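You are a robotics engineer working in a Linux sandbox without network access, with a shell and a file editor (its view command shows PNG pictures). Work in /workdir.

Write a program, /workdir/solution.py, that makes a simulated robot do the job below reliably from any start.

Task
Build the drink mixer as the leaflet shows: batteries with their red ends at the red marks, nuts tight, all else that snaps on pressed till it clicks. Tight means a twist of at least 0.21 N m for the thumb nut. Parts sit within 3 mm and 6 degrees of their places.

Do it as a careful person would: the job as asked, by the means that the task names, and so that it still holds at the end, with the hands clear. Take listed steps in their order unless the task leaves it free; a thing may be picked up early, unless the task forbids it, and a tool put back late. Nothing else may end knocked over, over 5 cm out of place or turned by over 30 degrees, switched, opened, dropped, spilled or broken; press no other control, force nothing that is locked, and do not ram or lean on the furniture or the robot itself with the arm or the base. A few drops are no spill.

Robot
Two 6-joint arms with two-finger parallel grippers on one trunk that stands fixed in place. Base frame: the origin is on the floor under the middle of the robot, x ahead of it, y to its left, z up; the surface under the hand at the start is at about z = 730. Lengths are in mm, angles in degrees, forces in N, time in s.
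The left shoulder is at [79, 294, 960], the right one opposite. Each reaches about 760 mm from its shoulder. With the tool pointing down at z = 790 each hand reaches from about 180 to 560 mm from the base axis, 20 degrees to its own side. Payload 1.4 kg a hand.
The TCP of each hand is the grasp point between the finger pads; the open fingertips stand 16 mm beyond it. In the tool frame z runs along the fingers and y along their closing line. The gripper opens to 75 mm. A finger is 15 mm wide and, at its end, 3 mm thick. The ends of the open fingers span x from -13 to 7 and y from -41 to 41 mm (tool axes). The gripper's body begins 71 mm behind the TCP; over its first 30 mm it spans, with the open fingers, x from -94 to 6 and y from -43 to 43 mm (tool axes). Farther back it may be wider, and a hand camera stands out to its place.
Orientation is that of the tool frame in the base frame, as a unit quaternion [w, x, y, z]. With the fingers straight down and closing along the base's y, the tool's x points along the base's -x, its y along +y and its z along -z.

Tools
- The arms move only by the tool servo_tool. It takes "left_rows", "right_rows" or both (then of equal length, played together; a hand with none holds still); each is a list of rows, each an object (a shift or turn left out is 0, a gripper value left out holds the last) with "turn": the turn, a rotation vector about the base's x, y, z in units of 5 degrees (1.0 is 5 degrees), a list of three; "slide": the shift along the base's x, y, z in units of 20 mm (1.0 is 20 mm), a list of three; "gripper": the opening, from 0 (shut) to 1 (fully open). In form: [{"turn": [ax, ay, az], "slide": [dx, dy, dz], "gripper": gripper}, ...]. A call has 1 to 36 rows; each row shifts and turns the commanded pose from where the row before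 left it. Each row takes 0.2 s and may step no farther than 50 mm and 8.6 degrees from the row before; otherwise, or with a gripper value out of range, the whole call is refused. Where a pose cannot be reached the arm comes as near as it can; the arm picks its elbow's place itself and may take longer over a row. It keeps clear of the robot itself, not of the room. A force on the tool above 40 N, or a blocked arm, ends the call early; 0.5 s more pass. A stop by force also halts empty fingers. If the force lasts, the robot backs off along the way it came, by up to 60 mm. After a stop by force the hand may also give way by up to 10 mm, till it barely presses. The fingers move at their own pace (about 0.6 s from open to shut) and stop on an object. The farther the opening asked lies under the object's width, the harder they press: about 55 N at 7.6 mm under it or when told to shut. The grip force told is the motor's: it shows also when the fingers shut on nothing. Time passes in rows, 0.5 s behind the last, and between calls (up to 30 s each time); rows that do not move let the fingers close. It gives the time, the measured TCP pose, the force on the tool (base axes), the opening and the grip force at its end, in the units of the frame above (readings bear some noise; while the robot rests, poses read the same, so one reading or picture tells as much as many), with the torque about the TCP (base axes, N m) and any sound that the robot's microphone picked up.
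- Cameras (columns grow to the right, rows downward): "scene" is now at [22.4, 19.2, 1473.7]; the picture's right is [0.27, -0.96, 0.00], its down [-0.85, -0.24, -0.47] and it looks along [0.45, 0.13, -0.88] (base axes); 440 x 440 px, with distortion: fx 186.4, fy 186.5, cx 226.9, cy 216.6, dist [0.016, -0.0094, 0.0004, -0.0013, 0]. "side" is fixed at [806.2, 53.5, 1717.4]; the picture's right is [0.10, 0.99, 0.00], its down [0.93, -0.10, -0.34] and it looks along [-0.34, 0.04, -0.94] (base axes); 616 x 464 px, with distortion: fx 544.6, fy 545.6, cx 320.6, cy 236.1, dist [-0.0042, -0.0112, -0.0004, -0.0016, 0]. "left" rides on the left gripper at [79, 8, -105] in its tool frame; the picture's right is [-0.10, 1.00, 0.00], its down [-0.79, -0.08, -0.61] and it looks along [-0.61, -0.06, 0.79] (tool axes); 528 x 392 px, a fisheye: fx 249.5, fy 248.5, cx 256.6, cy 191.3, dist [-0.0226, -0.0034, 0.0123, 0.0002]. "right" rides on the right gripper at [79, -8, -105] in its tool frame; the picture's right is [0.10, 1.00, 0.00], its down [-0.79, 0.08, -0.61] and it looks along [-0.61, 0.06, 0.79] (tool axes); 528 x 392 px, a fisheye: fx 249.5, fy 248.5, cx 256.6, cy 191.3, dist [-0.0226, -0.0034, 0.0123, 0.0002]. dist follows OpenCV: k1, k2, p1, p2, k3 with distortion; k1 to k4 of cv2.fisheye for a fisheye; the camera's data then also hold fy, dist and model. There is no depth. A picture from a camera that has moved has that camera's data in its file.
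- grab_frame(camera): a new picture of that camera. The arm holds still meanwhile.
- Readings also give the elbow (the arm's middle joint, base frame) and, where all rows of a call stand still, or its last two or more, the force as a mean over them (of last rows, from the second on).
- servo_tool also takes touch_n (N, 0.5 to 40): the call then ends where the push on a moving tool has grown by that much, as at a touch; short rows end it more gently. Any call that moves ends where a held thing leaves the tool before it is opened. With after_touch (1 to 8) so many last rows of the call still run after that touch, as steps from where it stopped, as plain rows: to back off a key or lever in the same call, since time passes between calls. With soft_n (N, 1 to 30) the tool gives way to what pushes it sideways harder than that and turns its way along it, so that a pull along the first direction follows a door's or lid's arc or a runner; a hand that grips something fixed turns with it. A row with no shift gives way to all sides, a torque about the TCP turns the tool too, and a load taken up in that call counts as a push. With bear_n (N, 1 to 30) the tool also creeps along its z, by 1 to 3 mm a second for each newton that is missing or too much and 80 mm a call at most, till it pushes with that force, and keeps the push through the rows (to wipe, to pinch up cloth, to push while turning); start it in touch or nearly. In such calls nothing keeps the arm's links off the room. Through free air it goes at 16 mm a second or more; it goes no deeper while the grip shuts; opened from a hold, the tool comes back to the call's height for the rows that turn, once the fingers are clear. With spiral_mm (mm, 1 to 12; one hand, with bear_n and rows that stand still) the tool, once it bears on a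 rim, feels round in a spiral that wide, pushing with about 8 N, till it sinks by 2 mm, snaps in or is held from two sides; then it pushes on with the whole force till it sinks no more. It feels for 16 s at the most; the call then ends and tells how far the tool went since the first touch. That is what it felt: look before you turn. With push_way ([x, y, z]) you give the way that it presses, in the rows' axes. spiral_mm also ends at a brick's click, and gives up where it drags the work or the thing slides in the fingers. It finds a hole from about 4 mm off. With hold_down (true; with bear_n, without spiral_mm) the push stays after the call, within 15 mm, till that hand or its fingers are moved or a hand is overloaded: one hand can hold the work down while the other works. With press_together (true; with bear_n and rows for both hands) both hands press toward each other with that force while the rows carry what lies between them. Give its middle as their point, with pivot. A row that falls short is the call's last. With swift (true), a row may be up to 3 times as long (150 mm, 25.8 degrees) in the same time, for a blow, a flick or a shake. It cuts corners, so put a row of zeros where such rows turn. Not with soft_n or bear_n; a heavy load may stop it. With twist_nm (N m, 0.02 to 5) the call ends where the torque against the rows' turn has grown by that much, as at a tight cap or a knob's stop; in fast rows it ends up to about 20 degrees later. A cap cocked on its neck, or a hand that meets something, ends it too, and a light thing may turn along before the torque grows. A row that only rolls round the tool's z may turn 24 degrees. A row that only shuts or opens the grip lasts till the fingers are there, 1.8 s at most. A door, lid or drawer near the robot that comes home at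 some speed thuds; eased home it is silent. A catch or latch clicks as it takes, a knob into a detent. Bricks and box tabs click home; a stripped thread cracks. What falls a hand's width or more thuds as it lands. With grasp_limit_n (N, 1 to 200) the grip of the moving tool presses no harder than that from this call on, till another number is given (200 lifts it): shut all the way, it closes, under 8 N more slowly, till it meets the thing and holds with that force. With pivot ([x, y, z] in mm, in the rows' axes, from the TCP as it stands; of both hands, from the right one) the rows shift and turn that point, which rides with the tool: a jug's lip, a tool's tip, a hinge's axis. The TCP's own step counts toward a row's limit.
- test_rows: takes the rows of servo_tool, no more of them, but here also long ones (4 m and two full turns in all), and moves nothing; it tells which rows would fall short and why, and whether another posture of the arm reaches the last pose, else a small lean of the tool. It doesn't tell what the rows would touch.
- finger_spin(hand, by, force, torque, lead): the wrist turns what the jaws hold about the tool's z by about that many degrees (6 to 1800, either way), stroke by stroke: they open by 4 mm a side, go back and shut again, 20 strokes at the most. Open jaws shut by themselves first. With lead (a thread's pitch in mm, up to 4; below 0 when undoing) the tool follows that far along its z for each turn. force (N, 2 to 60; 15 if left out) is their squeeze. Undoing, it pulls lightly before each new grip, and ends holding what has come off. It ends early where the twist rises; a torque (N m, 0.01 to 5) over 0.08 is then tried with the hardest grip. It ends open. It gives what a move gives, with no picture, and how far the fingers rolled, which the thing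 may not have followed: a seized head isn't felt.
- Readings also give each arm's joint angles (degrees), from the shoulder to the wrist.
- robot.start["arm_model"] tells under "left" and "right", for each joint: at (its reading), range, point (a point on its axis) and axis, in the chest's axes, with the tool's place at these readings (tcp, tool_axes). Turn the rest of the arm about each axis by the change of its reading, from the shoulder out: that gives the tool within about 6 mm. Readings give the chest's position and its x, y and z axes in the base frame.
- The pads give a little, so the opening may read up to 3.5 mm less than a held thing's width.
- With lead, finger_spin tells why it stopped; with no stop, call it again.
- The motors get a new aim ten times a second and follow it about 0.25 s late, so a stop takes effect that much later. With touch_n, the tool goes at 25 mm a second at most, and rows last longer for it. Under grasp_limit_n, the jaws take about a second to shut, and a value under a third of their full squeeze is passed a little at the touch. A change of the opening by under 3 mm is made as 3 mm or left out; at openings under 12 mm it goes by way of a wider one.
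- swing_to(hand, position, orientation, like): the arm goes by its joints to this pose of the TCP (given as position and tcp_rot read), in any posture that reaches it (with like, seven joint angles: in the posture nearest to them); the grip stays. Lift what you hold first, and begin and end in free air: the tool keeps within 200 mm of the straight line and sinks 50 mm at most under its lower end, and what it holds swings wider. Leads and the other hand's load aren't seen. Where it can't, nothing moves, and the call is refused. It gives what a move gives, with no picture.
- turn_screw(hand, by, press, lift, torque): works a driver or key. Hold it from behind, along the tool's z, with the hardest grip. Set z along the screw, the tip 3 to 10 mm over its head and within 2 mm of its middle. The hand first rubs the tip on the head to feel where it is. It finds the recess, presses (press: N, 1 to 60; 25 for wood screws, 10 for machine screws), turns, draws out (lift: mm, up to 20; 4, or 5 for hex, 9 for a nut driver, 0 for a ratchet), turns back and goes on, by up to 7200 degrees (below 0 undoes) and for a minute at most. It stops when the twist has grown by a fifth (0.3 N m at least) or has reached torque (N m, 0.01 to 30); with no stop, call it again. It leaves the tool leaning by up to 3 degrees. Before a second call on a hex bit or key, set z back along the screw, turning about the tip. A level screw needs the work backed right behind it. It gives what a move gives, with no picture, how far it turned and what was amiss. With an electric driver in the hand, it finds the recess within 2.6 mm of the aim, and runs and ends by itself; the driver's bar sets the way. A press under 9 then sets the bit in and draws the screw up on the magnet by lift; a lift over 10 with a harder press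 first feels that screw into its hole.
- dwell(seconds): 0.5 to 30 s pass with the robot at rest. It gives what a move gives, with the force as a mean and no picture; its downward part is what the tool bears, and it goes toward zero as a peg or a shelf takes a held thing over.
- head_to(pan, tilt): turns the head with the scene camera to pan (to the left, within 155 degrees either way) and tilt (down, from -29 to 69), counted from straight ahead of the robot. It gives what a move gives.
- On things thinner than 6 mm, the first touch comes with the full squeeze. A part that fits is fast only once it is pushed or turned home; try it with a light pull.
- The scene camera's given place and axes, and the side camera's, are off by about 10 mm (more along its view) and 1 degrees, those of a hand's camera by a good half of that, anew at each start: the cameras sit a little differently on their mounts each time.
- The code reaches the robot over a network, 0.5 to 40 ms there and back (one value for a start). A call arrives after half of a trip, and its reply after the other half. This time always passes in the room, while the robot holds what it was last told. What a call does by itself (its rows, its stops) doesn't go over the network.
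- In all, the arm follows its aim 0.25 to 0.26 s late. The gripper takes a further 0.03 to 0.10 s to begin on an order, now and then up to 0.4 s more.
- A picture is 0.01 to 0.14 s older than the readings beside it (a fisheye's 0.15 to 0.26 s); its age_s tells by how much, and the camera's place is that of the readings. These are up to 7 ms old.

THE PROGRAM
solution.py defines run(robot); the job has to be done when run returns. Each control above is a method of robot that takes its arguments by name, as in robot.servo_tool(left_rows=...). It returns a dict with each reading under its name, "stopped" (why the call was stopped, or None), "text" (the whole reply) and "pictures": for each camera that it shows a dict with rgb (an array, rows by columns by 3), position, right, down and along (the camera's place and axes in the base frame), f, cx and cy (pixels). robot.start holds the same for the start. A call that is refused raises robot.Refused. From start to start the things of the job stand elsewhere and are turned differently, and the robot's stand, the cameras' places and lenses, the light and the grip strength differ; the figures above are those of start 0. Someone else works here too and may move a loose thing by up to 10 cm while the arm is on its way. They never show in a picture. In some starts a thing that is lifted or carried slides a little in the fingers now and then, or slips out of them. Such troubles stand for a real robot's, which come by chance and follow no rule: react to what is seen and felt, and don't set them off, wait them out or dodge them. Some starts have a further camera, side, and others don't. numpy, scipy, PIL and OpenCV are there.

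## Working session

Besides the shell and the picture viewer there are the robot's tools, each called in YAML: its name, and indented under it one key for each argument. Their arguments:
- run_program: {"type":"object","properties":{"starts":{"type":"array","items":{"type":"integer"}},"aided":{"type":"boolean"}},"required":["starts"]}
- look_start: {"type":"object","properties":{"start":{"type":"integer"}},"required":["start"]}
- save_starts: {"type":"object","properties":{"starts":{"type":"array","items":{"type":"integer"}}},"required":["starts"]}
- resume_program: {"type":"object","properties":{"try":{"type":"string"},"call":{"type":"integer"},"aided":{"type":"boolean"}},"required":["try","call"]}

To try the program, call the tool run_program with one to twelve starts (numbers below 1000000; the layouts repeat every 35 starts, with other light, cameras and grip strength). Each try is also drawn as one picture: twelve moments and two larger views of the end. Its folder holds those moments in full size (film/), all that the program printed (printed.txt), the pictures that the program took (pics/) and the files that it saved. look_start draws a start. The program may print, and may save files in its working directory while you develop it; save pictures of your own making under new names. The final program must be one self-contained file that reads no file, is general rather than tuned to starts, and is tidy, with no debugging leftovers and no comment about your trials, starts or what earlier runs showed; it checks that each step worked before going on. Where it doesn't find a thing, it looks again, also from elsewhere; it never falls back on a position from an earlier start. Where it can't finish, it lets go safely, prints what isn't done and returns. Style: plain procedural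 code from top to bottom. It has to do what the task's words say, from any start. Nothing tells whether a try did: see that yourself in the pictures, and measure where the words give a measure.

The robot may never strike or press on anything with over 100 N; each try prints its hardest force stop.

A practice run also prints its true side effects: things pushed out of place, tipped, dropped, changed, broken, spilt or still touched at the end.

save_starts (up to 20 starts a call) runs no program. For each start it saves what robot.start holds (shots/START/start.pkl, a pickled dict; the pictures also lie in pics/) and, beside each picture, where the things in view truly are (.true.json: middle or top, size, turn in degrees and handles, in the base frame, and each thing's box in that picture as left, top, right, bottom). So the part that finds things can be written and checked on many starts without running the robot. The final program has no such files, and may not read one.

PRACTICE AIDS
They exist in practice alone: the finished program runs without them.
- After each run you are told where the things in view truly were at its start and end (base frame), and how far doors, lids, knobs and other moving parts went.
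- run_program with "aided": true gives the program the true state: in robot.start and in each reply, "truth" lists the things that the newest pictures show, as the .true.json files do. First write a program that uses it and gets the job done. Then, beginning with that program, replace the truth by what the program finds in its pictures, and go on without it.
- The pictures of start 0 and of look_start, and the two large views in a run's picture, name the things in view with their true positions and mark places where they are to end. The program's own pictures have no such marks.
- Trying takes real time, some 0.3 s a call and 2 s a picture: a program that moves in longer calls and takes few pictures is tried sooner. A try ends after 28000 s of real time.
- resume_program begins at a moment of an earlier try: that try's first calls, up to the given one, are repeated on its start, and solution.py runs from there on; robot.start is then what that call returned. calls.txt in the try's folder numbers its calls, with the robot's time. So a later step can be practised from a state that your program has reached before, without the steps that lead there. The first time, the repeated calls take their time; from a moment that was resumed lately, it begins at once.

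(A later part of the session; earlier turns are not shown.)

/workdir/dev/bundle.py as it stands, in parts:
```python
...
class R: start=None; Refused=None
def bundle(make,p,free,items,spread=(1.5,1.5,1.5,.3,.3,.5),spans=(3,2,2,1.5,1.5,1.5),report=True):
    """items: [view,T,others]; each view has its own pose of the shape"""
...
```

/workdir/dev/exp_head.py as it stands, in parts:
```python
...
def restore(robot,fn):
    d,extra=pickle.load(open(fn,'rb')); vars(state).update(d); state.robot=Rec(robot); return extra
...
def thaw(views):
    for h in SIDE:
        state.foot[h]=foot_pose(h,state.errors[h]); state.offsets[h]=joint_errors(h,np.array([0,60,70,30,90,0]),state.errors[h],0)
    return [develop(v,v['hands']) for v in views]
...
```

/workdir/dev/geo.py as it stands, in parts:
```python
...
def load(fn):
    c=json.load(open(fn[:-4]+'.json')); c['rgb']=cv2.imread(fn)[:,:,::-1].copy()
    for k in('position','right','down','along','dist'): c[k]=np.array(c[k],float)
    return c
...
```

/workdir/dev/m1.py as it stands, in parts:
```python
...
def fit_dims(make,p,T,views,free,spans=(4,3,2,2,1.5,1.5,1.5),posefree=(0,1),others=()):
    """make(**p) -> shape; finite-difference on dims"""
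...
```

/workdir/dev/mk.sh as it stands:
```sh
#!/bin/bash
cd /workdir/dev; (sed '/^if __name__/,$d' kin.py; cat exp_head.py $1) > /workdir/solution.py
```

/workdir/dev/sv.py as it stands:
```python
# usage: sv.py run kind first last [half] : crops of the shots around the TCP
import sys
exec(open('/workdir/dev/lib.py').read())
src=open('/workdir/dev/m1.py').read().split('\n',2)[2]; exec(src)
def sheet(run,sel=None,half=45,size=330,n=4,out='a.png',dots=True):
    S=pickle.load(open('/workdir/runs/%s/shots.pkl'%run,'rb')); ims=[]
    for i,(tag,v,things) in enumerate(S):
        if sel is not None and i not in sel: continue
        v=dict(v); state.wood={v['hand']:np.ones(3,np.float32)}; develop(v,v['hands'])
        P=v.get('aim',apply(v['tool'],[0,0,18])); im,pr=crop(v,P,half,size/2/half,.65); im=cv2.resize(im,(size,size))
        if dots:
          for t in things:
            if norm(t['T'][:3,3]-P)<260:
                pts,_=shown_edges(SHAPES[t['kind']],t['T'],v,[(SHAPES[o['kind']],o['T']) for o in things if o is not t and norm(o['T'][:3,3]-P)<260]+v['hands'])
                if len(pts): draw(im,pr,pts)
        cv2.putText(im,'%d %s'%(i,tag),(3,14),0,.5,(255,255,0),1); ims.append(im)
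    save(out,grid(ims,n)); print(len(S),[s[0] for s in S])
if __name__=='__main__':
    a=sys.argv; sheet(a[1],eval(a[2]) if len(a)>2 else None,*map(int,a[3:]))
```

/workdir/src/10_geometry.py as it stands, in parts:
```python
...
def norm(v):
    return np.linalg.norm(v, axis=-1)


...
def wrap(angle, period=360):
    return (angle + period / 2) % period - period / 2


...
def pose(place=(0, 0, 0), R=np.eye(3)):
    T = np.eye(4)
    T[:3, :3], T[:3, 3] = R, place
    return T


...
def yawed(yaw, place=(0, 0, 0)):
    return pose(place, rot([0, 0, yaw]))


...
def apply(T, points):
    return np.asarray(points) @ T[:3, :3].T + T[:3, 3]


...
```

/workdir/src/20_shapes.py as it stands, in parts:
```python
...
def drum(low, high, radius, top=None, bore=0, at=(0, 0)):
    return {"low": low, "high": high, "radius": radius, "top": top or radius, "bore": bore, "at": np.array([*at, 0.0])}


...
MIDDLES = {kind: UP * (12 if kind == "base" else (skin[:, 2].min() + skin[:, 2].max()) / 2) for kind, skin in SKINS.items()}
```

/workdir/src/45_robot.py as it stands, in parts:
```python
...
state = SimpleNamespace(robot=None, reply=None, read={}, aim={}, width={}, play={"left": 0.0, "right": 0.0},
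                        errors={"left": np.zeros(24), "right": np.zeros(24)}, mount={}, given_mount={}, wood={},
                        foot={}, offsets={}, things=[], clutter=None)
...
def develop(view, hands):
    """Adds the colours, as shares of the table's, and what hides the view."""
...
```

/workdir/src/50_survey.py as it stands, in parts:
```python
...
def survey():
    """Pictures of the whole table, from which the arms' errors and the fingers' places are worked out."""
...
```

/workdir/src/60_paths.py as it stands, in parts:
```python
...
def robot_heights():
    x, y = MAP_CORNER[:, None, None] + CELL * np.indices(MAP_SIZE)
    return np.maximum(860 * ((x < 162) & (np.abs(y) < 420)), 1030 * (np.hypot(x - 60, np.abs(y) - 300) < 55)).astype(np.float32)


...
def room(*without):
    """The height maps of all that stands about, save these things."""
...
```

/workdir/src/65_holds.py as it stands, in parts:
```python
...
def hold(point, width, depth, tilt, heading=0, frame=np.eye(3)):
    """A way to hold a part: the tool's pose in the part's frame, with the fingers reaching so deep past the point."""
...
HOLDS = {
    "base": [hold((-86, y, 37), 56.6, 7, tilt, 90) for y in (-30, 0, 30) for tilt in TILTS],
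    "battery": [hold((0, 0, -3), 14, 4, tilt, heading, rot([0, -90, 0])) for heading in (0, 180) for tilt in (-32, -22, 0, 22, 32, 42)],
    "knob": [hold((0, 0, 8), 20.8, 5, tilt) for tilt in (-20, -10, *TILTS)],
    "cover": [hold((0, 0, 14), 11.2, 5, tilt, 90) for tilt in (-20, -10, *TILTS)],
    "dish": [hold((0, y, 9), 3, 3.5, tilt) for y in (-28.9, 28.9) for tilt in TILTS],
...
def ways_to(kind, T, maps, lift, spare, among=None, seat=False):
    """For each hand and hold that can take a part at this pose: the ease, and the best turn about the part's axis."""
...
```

View /workdir/v/a.png

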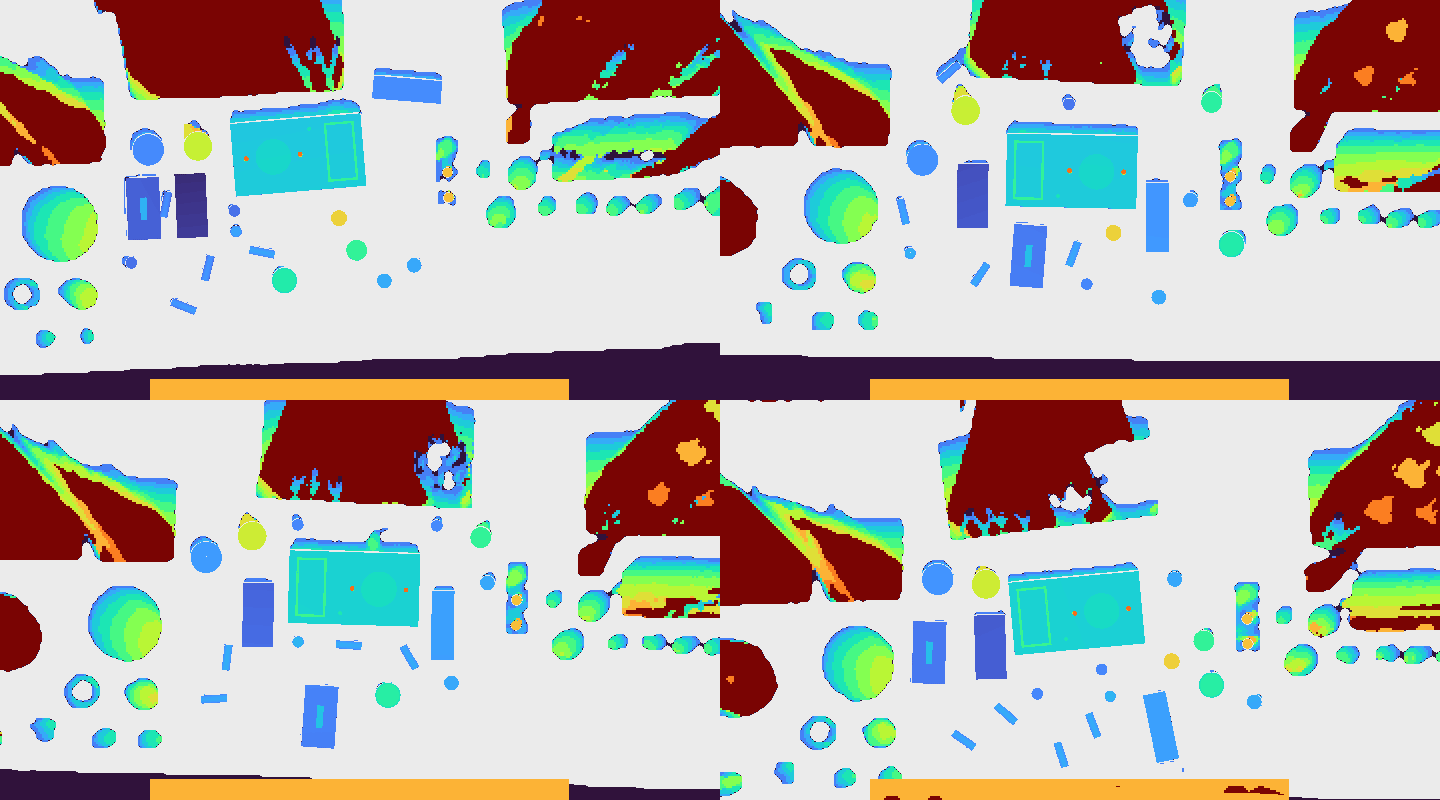

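```bash
cd /workdir; cat > dev/dims.py <<'E'
exec(open('/workdir/dev/bundle.py').read())
MAKE={
'nut':(lambda r,low,high,b:[drum(low,high,r,bore=b)],dict(r=13.8,low=.5,high=13.7,b=4.1)),
'ring':(lambda r,low,high,b,mid,top:[drum(low,mid,r),drum(mid,high,r,top,bore=b)][:2],dict(r=11,low=1,high=9,b=4.6,mid=7.5,top=9.5)),
'knob':(lambda r,low,mid,high,top:[drum(low,mid,r),drum(mid,high,r,top)],dict(r=10.6,low=0,mid=11,high=16.8,top=8.6)),
'sleeve':(lambda r,high,b:[drum(.5,high,r,bore=b)],dict(r=8.8,high=113.5,b=4.4)),
'motor':(lambda r,low,high:[drum(low,high,r)],dict(r=19.9,low=0,high=40)),
'cap':(lambda r,low,mid,high,top:[drum(low,mid,r),drum(mid,high,r,top)],dict(r=24.2,low=0,mid=28,high=36,top=21)),
'dish':(lambda r,low,high,b:[drum(low,high,r,bore=b)],dict(r=30.4,low=.8,high=12.5,b=28)),
'beaker':(lambda r,top,low,high:[drum(low,high,r,top)],dict(r=27.5,top=28.5,low=1,high=90)),
'battery':(lambda r,low,high:[drum(low,high,r)],dict(r=7,low=-25,high=24)),
'whisk':(lambda r,high,mid,n,low:[drum(1,6.5,10.5),drum(6.5,low,2),drum(low,mid,n),drum(mid,high,r)],dict(r=14.9,high=111,mid=100.2,n=11.4,low=90.7)),
}
def triples(kind,runs):
    for run in runs:
        f='/workdir/runs/%s/shots.pkl'%run
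        if not os.path.exists(f): continue
        S=pickle.load(open(f,'rb'))
        for i,(tag,v,things) in enumerate(S):
            if tag=='at' and S[i-2][0]=='above' and things:
                th=min(S[i-1][2],key=lambda t:norm(apply(t['T'],MIDDLES[t['kind']])[:2]-v['tool'][:2,3]))
                if th['kind']==kind: yield run,[develop(dict(S[j][1]),S[j][1]['hands']) for j in(i-2,i-1,i)],th
if __name__=='__main__':
  restore(R(),'/workdir/runs/008_start2/survey.pkl')
  for kind,(mk,p) in MAKE.items():
    for run,vs,th in triples(kind,['%03d_start2'%n for n in(12,13,14,16,17,18,22,24)]):
        print(kind,run[:3],end=' '); free=[f for f in p if f!='low' or kind in('battery','whisk')]
        fit_dims(mk,p,th['T'],vs,free,spans=(3,2,2,1.5,1.5,1.5,1.5),posefree=(0,1,2))
E
python3 dev/dims.py | sed 's/(0\.[0-9])//g' | tr -d "'"
```

```text
nut 018 {r: 13.6, high: 13.4, b: 4.1} [ 561.9 -188.9  730.7] 0.0 match 0.52
ring 017 {r: 10.7, high: 8.0, b: 4.3, mid: 7.7, top: 10.9} [329.9  86.4 731. ] -0.0 match 0.44
knob 014 {r: 10.8, mid: 4.2(1.3), high: 14.6(1.3), top: 9.3} [326.4 -60.4 730.3] 0.0 match 0.30
sleeve 016 {r: 8.8, high: 112.5, b: 4.4} [ 433.4 -336.2  739.1] -0.1 match 0.65
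sleeve 017 {r: 8.9, high: 114.6, b: 4.5} [ 433.3 -338.9  735.6] -0.1 match 0.58
sleeve 017 {r: 8.8, high: 112.5, b: 4.4} [ 481.9 -334.3  739.2] -0.0 match 0.56
motor 022 {r: 20.0, high: 40.2} [ 437.7 -247.9  729.7] -0.0 match 0.46
cap 024 {r: 24.3, mid: 28.1, high: 35.9, top: 21.0} [ 289.7 -294.4  729.9] -0.0 match 0.37
dish 014 {r: 30.1, high: 13.3, b: 28.1} [559.5 286.4 727.1] 0.0 match 0.29
dish 017 {r: 29.6, high: 11.9, b: 29.3} [559.8 288.3 729.7] -0.0 match 0.28
beaker 014 {r: 24.4, top: 28.3, high: 90.1} [551.4 196.3 729.4] 0.0 match 0.33
battery 012 {r: 6.8, low: -24.5(1.1), high: 23.1(1.1)} [290.6 147.  736. ] 48.1 match 0.44
battery 012 {r: 6.8, low: -24.6(1.1), high: 22.7(1.2)} [237.8 231.6 737. ] 54.0 match 0.37
battery 013 {r: 6.8, low: -24.7(1.1), high: 22.1(1.1)} [291.6 147.9 737.5] 48.2 match 0.55
battery 013 {r: 6.8, low: -24.9(1.1), high: 22.6(1.1)} [237.5 231.1 737.1] 54.8 match 0.65
battery 013 {r: 6.8, low: -24.6(1.1), high: 24.1(1.1)} [270.2 -24.3 733.3] -159.4 match 0.52
battery 014 {r: 6.8, low: -24.6(1.1), high: 22.5(1.1)} [291.1 147.8 736.9] 48.4 match 0.54
battery 014 {r: 6.8, low: -24.9(1.1), high: 22.2(1.1)} [237.9 231.8 738. ] 54.9 match 0.59
battery 014 {r: 6.9, low: -24.6(1.1), high: 23.6(1.1)} [270.  -24.6 734.5] -158.9 match 0.40
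whisk 022 {r: 14.9, high: 110.0, mid: 99.9, n: 11.9, low: 90.8} [ 397.9 -183.2  730.9] -0.0 match 0.59
```

```bash
cd /workdir; cat > dev/t.py <<'E'
exec(open('/workdir/dev/f1.py').read().split('if __name__==')[0])
thaw(restore(R(),'/workdir/runs/008_start2/survey.pkl')['views']); state.clutter=robot_heights()
HOLDS['dish']=[hold((0,0,7),60.5,4,t) for t in(-32,-25,-18,48,52)]+[hold((0, y, 9), 3, 3.5, tilt) for y in (-28.9, 28.9) for tilt in (-30,-20,20,35,48)]
HOLDS['beaker']=[hold((0,0,84),57,5,t) for t in(-20,-10,0,10,20,28,35,55,65,75)]
ANY_TURN=range(0,360,6)
for x,y,yaw in((430,0,-90),(430,60,-90),(470,-70,-95),(500,-80,-85),(490,150,-90),(400,0,-80)):
    B=yawed(yaw,[x,y,730]); state.things=[dict(kind='base',T=B),dict(kind='cover',T=B@pose([-86,0,38])),dict(kind='knob',T=B@pose([-26,-50,25]))]; maps=room()
    for kind,z in(('dish',24),('beaker',26)):
        w=ways_to(kind,B@pose([50,0,z]),maps,30,6,None,True)
        print((x,y,yaw),kind,*['%s%s%d:%d@%d'%(h[0],'r' if HOLDS[kind][n]['width']<9 else '',HOLDS[kind][n]['tilt'],e,wrap(t+yaw)) for (h,n),(e,t) in w.items()])
E
python3 dev/t.py;  python3 dev/sv.py 017_start2 "[2,3,4,5,6,7]" 70 330
```

```text
(430, 0, -90) dish lr-30:25@-132 lr-20:19@-162 lr35:20@-60 lr48:29@-36 lr35:18@-114 lr48:29@42 rr35:20@120 rr48:29@-36 rr-30:28@132 rr-20:23@-54 rr35:20@60 rr48:29@48
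(430, 0, -90) beaker l-10:27@66 l0:29@72 l20:38@-96 l28:29@-96 l35:23@-90 l55:23@0 l65:28@0 l75:27@0 r-10:28@-66 r0:39@102 r10:39@102 r20:38@102 r28:29@102 r35:23@90 r55:23@0 r65:28@0 r75:27@0
(430, 60, -90) dish lr-30:28@-126 lr-20:21@-120 lr35:20@-60 lr48:29@-36 lr35:20@-120 lr48:29@42 rr35:20@120 rr48:29@-36 rr-30:28@132 rr-20:23@132 rr35:20@60 rr48:29@48
(430, 60, -90) beaker l-10:28@66 l0:36@-102 l10:39@-96 l20:38@-96 l28:29@-96 l35:23@-90 l55:23@0 l65:28@0 l75:27@0 r-10:28@-66 r0:32@-78 r10:39@84 r20:38@102 r28:29@102 r35:23@90 r55:23@0 r65:28@0 r75:27@0
(470, -70, -95) dish lr-30:18@-155 lr-20:18@-161 lr35:20@-65 lr48:29@-41 lr48:23@25 rr35:23@115 rr48:29@-41 rr-30:28@127 rr-20:23@-59 rr35:20@55 rr48:29@43
(470, -70, -95) beaker l55:23@-5 l65:25@1 l75:27@-5 r-10:28@-71 r0:40@97 r10:39@97 r20:38@97 r28:29@97 r55:23@-5 r65:25@1 r75:27@-5
(500, -80, -85) dish lr35:20@-55 lr48:29@-31 rr35:20@-55 rr48:29@-31 rr-30:28@131 rr-20:21@137 rr35:23@65 rr48:29@53
(500, -80, -85) beaker l55:23@5 l65:28@5 l75:27@11 r-10:28@-79 r0:39@-85 r10:38@83 r20:38@95 r28:29@95 r55:23@5 r65:28@5 r75:27@11
(490, 150, -90) dish lr-30:28@-126 lr-20:21@-120 lr35:20@-60 lr48:29@-36 lr35:20@60 lr48:29@48 rr48:18@-24 rr-30:20@156 rr-20:17@162 rr35:20@60 rr48:29@48
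(490, 150, -90) beaker l-10:28@84 l0:40@78 l10:39@-96 l20:38@-96 l28:29@-96 l35:23@-90 l55:23@0 l65:28@0 l75:27@0 r55:23@0 r65:28@0 r75:27@0
(400, 0, -80) dish l-32:18@-164 l-25:13@-170 l-18:11@-170 lr-30:28@64 lr-20:26@-158 lr35:20@-50 lr48:29@-26 lr-30:18@-164 lr-20:16@-170 lr35:20@-110 lr48:29@-122 rr35:22@130 rr48:29@-26 rr-30:28@142 rr-20:23@-44 rr35:20@70 rr48:29@58
(400, 0, -80) beaker l-20:19@-170 l-10:20@76 l10:37@-68 l20:38@-86 l28:29@-86 l35:23@-92 l55:26@10 l65:28@10 l75:27@16 r-10:28@118 r0:40@112 r10:39@112 r20:38@118 r28:29@118 r35:23@100 r55:26@10 r65:28@10 r75:27@16
40 ['above', 'near', 'at', 'held', 'over', 'close', 'down', 'after', 'above', 'near', 'at', 'held', 'over', 'close', 'down', 'after', 'above', 'near', 'at', 'held', 'over', 'close', 'down', 'after', 'above', 'near', 'at', 'held', 'over', 'close', 'down', 'after', 'above', 'near', 'at', 'held', 'over', 'close', 'down', 'after']
```

View /workdir/v/a.png

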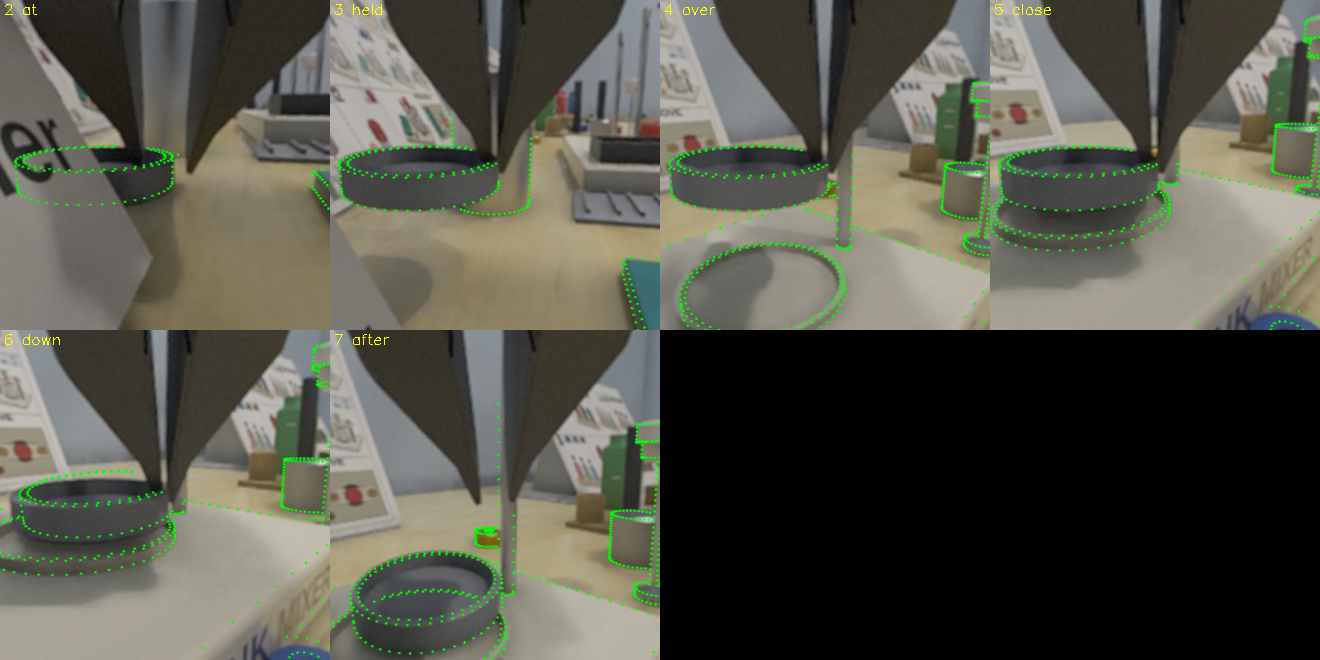

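```bash
cd /workdir && cat mk.sh && wc -l src/*.py dev/*.py && cat src/00_head.py src/10_geometry.py src/20_shapes.py
```

```text
#!/bin/bash
# usage: mk.sh [dev files]  -> solution.py
cd /workdir; for f in src/*.py "$@"; do cat $f; echo; echo; done | cat -s > solution.py; python3 -m py_compile solution.py
    11 src/00_head.py
   155 src/10_geometry.py
   137 src/20_shapes.py
   144 src/30_calibrate.py
    84 src/40_fit.py
   172 src/42_find.py
   136 src/45_robot.py
    51 src/50_survey.py
   173 src/60_paths.py
    63 src/65_holds.py
    41 dev/bundle.py
    28 dev/dims.py
    26 dev/e1.py
    37 dev/e2.py
    29 dev/e3.py
     5 dev/e4.py
    31 dev/e5.py
    21 dev/e6.py
    20 dev/e7.py
    10 dev/e8.py
    28 dev/exp_head.py
    20 dev/f1.py
    49 dev/geo.py
    48 dev/kin.py
    18 dev/layouts.py
    25 dev/lib.py
    81 dev/m1.py
   129 dev/p1.py
    88 dev/sfm.py
    19 dev/sv.py
    10 dev/t.py
    19 dev/t1.py
    23 dev/t2.py
     5 dev/t3.py
    30 dev/t4.py
    17 dev/t5.py
    10 dev/t6.py
    25 dev/t7.py
    20 dev/t8.py
    23 dev/t9.py
     9 dev/tops.py
  2070 total
"""Builds the drink mixer as its leaflet shows."""
import math
from types import SimpleNamespace

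import cv2
import numpy as np
from scipy import ndimage, sparse
from scipy.spatial import ConvexHull
from scipy.spatial.transform import Rotation


# ---------------------------------------------------------------- geometry

TABLE = 730.0
UP = np.array([0.0, 0.0, 1.0])
DOWN = np.diag([-1.0, 1.0, -1.0])
SIDE = {"left": 1, "right": -1}
OTHER = {"left": "right", "right": "left"}
JOINT_LOW = np.array([-148.0, -88, 22, -88, 2, -118])
JOINT_HIGH = np.array([173.0, 118, 175, 88, 178, 118])
UPPER_ARM, FOREARM = 264.0, np.hypot(245, 60)
STIFFNESS = np.array([80.0, 80, 80, 10, 10, 10])


def norm(v):
    return np.linalg.norm(v, axis=-1)


def unit(v):
    return v / (norm(v)[..., None] + 1e-12)


def wrap(angle, period=360):
    return (angle + period / 2) % period - period / 2


def rot(vector):
    """The rotation matrix of a rotation vector in degrees."""
    return cv2.Rodrigues(np.radians(np.array(vector, float)))[0]


def rotvec(R):
    return np.degrees(cv2.Rodrigues(np.ascontiguousarray(R[:3, :3]))[0].ravel())


def pose(place=(0, 0, 0), R=np.eye(3)):
    T = np.eye(4)
    T[:3, :3], T[:3, 3] = R, place
    return T


def step_pose(six):
    return pose(six[:3], rot(six[3:]))


def yawed(yaw, place=(0, 0, 0)):
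    return pose(place, rot([0, 0, yaw]))


def yaw_of(T):
    return np.degrees(np.arctan2(T[1, 0], T[0, 0]))


def tilt_of(T):
    return np.degrees(np.arccos(np.clip(T[2, 2], -1, 1)))


def inv(T):
    return pose(-T[:3, :3].T @ T[:3, 3], T[:3, :3].T)


def apply(T, points):
    return np.asarray(points) @ T[:3, :3].T + T[:3, 3]


def shifted(T, by):
    return pose(T[:3, 3] + by, T[:3, :3])


def raised(T, by):
    return shifted(T, UP * by)


def gap(A, B):
    """The shift and the turn, in base axes, that lead from pose A to pose B."""
    return B[:3, 3] - A[:3, 3], rotvec(B[:3, :3] @ A[:3, :3].T)


def between(A, B, share):
    shift, turn = gap(A, B)
    return pose(A[:3, 3] + shift * share, rot(turn * share) @ A[:3, :3])


def pointing(heading, tilt, roll=0):
    """Tool axes: fingers down, tilted up toward the heading, then rolled about themselves."""
    return rot([0, 0, heading]) @ rot([0, -tilt, 0]) @ rot([0, 0, roll]) @ DOWN


def bearing(hand, place):
    """The heading from a hand's shoulder to a place."""
    return np.degrees(np.arctan2(place[1] - 300 * SIDE[hand], place[0] - 60))


def reach(hand, place):
    return np.hypot(place[1] - 300 * SIDE[hand], place[0] - 60)


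def forward(hand, q):
    """The tool's pose at these joint angles, and each joint's place and axis."""
    s = SIDE[hand]
    T = pose([60, 300 * s, 960])
    links = ([0, 0, 0], [20, 0, 0], [0, 0, 264], [245, 0, 60], [0, 0, -74], [0, 0, 0])
    axes = np.array([[0, 0, -s], [0, 1, 0], [0, 1, 0], [0, 1, 0], [s, 0, 0], [0, 0, s]], float)
    places, directions = [], []
    for link, axis, angle in zip(links, axes, q - np.array([0, 0, 90, 90, 90, 0])):
        T = T @ pose(link, rot(axis * angle))
        places.append(T[:3, 3])
        directions.append(T[:3, :3] @ axis)
    return T @ pose([-44, 0, -166.3], DOWN), np.array(places), np.array(directions)


def inverse(hand, T):
    """The joint angles for a tool pose; beyond its reach the arm comes out straight."""
    s = SIDE[hand]
    wrist = T[:3, 3] - T[:3, :3] @ [44, 0, 166.3] - [60, 300 * s, 960]
    heading = math.atan2(wrist[1], wrist[0])
    M = rot([0, 0, -math.degrees(heading)]) @ T[:3, :3] @ DOWN
    pitch, sway, roll = math.atan2(M[0, 2], M[2, 2]), math.asin(max(-1, min(1, -M[1, 2]))), math.atan2(M[1, 0], M[1, 1])
    out = math.hypot(wrist[0], wrist[1]) + 74 * math.sin(pitch) - 20
    up = wrist[2] + 74 * math.cos(pitch)
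    bend = math.acos(max(-1, min(1, (out ** 2 + up ** 2 - UPPER_ARM ** 2 - FOREARM ** 2) / (2 * UPPER_ARM * FOREARM))))
    shoulder = math.atan2(out, up) - math.atan2(FOREARM * math.sin(bend), UPPER_ARM + FOREARM * math.cos(bend))
    elbow = bend + math.atan2(60, 245)
    return np.degrees([-s * heading, shoulder, elbow, pitch + math.pi - shoulder - elbow, math.pi / 2 + s * sway, s * roll])


def joint_room(q):
    return min((q - JOINT_LOW).min(), (JOINT_HIGH - q).min())


def project(view, points):
    """The pixels at which a hand camera sees these points."""
    p = (np.asarray(points) - view["T"][:3, 3]) @ view["T"][:3, :3]
    r = np.hypot(p[..., 0], p[..., 1]) + 1e-9
    angle = np.arctan2(r, p[..., 2])
    a2, k = np.minimum(angle * angle, 2.0), view["dist"]
    scale = angle * (1 + a2 * (k[0] + a2 * (k[1] + a2 * (k[2] + a2 * k[3])))) / r
    return p[..., :2] * scale[..., None] * view["focal"] + view["centre"]


def lens_rays(view, pixels):
    """The directions, in the camera's axes, in which these pixels look."""
    p = (np.asarray(pixels, float) - view["centre"]) / view["focal"]
    r = norm(p) + 1e-9
    angle, k = r, view["dist"]
    for _ in range(6):
        a2 = angle * angle
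        angle = r / (1 + a2 * (k[0] + a2 * (k[1] + a2 * (k[2] + a2 * k[3]))))
    return np.concatenate([p * (np.sin(angle) / r)[..., None], np.cos(angle)[..., None]], -1)


def sample(image, pixels):
    flat = np.asarray(pixels, np.float32).reshape(-1, 2)
    grid = np.resize(flat, (len(flat) // 1024 + 1, 1024, 2))
    values = cv2.remap(image, grid, None, cv2.INTER_LINEAR)
    return values.reshape(-1, *image.shape[2:])[:len(flat)].reshape(*pixels.shape[:-1], *image.shape[2:])
# ---------------------------------------------------------------- shapes
# A shape is a list of pieces: upright drums, which may taper and have a bore, and convex blocks.

def drum(low, high, radius, top=None, bore=0, at=(0, 0)):
    return {"low": low, "high": high, "radius": radius, "top": top or radius, "bore": bore, "at": np.array([*at, 0.0])}


def hull(corners):
    corners = np.array(corners, float)
    return {"corners": corners, "planes": np.unique(ConvexHull(corners).equations.round(5), axis=0)}


def block(xs, ys, zs):
    return hull([(x, y, z) for x in xs for y in ys for z in zs])


def circle(radius, z, count):
    angles = 2 * np.pi * (np.arange(count) + 0.5) / count
    return np.c_[radius * np.cos(angles), radius * np.sin(angles), np.full(count, z)]


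def line(start, end, spacing):
    """Points along a straight edge, clear of its ends, each with the edge's direction."""
    count = int(np.clip(norm(end - start) / spacing, 2, 24))
    return np.c_[start + np.outer((np.arange(count) + 0.7) / (count + 0.4), end - start), np.tile(unit(end - start), (count, 1))]


def edges(shape, eye):
    """Points and directions along the rims, flanks and edges that a shape may show to this eye."""
    found = []
    for piece in shape:
        if "planes" in piece:
            found += [line(piece["corners"][k], piece["corners"][k + bit], 4) for k in range(8) for bit in (1, 2, 4) if not k & bit]
            continue
        for radius, z in ((piece["radius"], piece["low"]), (piece["top"], piece["high"]), (piece["bore"], piece["high"])):
            if radius > 3:
                rim = circle(radius, z, int(12 + radius * 1.3))
                found.append(np.c_[rim + piece["at"], unit(np.cross(UP, rim))])
        toward, slope = eye - piece["at"], (piece["top"] - piece["radius"]) / (piece["high"] - piece["low"])
        opening = (piece["radius"] + slope * (toward[2] - piece["low"])) / (norm(toward[:2]) + 1e-6)
        if abs(opening) < 0.9 and piece["high"] - piece["low"] > 3:
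            for angle in math.atan2(toward[1], toward[0]) + np.array([-1, 1]) * math.acos(opening):
                out = np.array([math.cos(angle), math.sin(angle), 0])
                found.append(line(piece["at"] + out * piece["radius"] + UP * piece["low"],
                                  piece["at"] + out * piece["top"] + UP * piece["high"], 2.5))
    return np.vstack(found)


def hides(shape, points, eye, grown):
    """Which of these points the shape, grown by so much, hides from the eye."""
    hidden, way = np.zeros(len(points), bool), eye - points + 1e-7
    for piece in shape:
        if "planes" in piece:
            normals = piece["planes"][:, :3]
            rate = way @ normals.T
            crossing = (grown - piece["planes"][:, 3] - points @ normals.T) / rate
            hidden |= np.where(rate < 0, crossing, 0).max(1).clip(0) < np.where(rate > 0, crossing, 1).min(1).clip(None, 1)
            continue
        p = points - piece["at"]
        first, last = np.sort((np.array([[piece["low"] - grown], [piece["high"] + grown]]) - p[:, 2]) / way[:, 2], 0).clip(0, 1)
        slope = (piece["top"] - piece["radius"]) / (piece["high"] - piece["low"])
        radius, rate = piece["radius"] + grown + slope * (p[:, 2] - piece["low"]), slope * way[:, 2]
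        nearest = (radius * rate - (p[:, :2] * way[:, :2]).sum(1)) / np.maximum((way[:, :2] ** 2).sum(1) - rate ** 2, 1e-6)
        shares = np.array([first, last, nearest.clip(first, last)])
        off = norm(p[:, :2] + shares[..., None] * way[:, :2])
        hidden |= (first < last) & (off < radius + rate * shares).any(0) & (off.max(0) > piece["bore"] - grown)
    return hidden


def finger_tips(hand, width):
    """The ends of both fingers as a hand's camera sees them; one is thicker, mirrored between the hands."""
    tips = []
    for side, front, thick in ((SIDE[hand], 4, 6.2), (-SIDE[hand], 7, 4.2)):
        tips.append(hull([(x, side * (width / 2 + outer * (thick - 0.18 * z)), z) for z, back in ((15.5, -6.5), (-10, -26.5))
                          for outer in (0, 1) for x in (back, front if outer else 6)]))
    return tips


def finger(side, width):
    sections = ((16, -7, 3.3), (0, -19, 5.5), (-22, -38, 11), (-58, -86, 25.5), (-71, -92, 25.5))
    return [hull([(x, side * (width / 2 + y), z) for z, back, thick in pair for x in (back, 7) for y in (0, thick)])
            for pair in zip(sections, sections[1:])]


PALM = [block((-94, 8), (-44, 44), (-101, -60)), drum(-200, -101, 31, at=(-44, 0))]
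CAMERA = [block((68, 100), (-24, 24), (-130, -96)), block((-15, 70), (-11, 11), (-128, -112))]


def gripper(width):
    return finger(1, width) + finger(-1, width) + PALM


SLOTS = (42, 14, -14, -42)
PLATE = [block((-129.8, 129.8), (-71.6, 71.6), (3, 24))]
WALLS = [block(xs, ys, (24, 42)) for xs, ys in (((-115, -112.3), (-58, 58)), ((-59.7, -57), (-58, 58)),
                                                ((-115, -57), (-58, -55.3)), ((-115, -57), (55.3, 58)))]
MARKS = [block((-74, -62), (y - 6, y + 6), (24, 24.2)) for y in SLOTS]
POSTS = [drum(24, 170, 3.8, at=(x, 0)) for x in (-4, 104)]
SHAPES = {
    "base": PLATE + WALLS + MARKS + POSTS + [drum(24, 32.7, 2.9, at=(-26, -50)), drum(24, 28, 34.5, bore=32.7, at=(50, 0))],
    "tray": [block((-63, 63), (-30, 30), (0, 5))],
    "battery": [drum(-25, 24, 7)],
    "knob": [drum(0, 11, 10.4), drum(11, 16.6, 10.4, 8.6)],
    "cover": [block((-32.2, 32.2), (-61, 61), (0, 6.8)), block((-5.6, 5.6), (-21.2, 21.2), (6.8, 19.3))],
    "dish": [drum(0.8, 11.5, 30.3, bore=27.5)],
    "beaker": [drum(1, 89.8, 26.3, 27.6)],
    "sleeve": [drum(0.5, 113, 8.7, bore=4.3)],
    "bridge": [block((-67.7, 67.7), (-21.8, 21.8), (0, 12.3)), drum(12.2, 12.3, 12.5),
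               drum(12.2, 12.3, 4.6, at=(-54, 0)), drum(12.2, 12.3, 4.6, at=(54, 0))],
    "ring": [drum(0.2, 7.5, 10.6, bore=4.4)],
    "nut": [drum(0.8, 13.5, 13.6, bore=4)],
    "whisk": [drum(1, 6.5, 10.5), drum(6.5, 90.7, 2), drum(90.7, 100.2, 11.4), drum(100.2, 110.6, 14.9)],
    "motor": [drum(0, 40.2, 19.8)],
    "cap": [drum(0, 28, 24.2), drum(28, 36.2, 24.2, 21)],
}


def surface(shape, spacing):
    """Points all over a shape's skin."""
    points = []
    for piece in shape:
        if "planes" in piece:
            for a, b, c in piece["corners"][ConvexHull(piece["corners"]).simplices]:
                count = math.ceil(max(norm(b - a), norm(c - a), norm(c - b)) / spacing)
                i, j = np.triu_indices(count + 1)
                points.append(a + (np.outer(i, b - a) + np.outer(count - j, c - a)) / count)
            continue
        outline = np.array([(0, piece["low"]), (piece["radius"], piece["low"]), (piece["top"], piece["high"]), (0, piece["high"])])
        for start, end in zip(outline, outline[1:]):
            for radius, z in np.linspace(start, end, math.ceil(norm(end - start) / spacing) + 1):
                points.append(circle(radius, z, math.ceil(6.3 * radius / spacing) + 1) + piece["at"])
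    points = np.vstack(points)
    return points[np.unique(np.round(points / (0.7 * spacing)), axis=0, return_index=True)[1]]


SKINS = {kind: surface(shape, 1.5) for kind, shape in SHAPES.items()}
MIDDLES = {kind: UP * (12 if kind == "base" else (skin[:, 2].min() + skin[:, 2].max()) / 2) for kind, skin in SKINS.items()}
```

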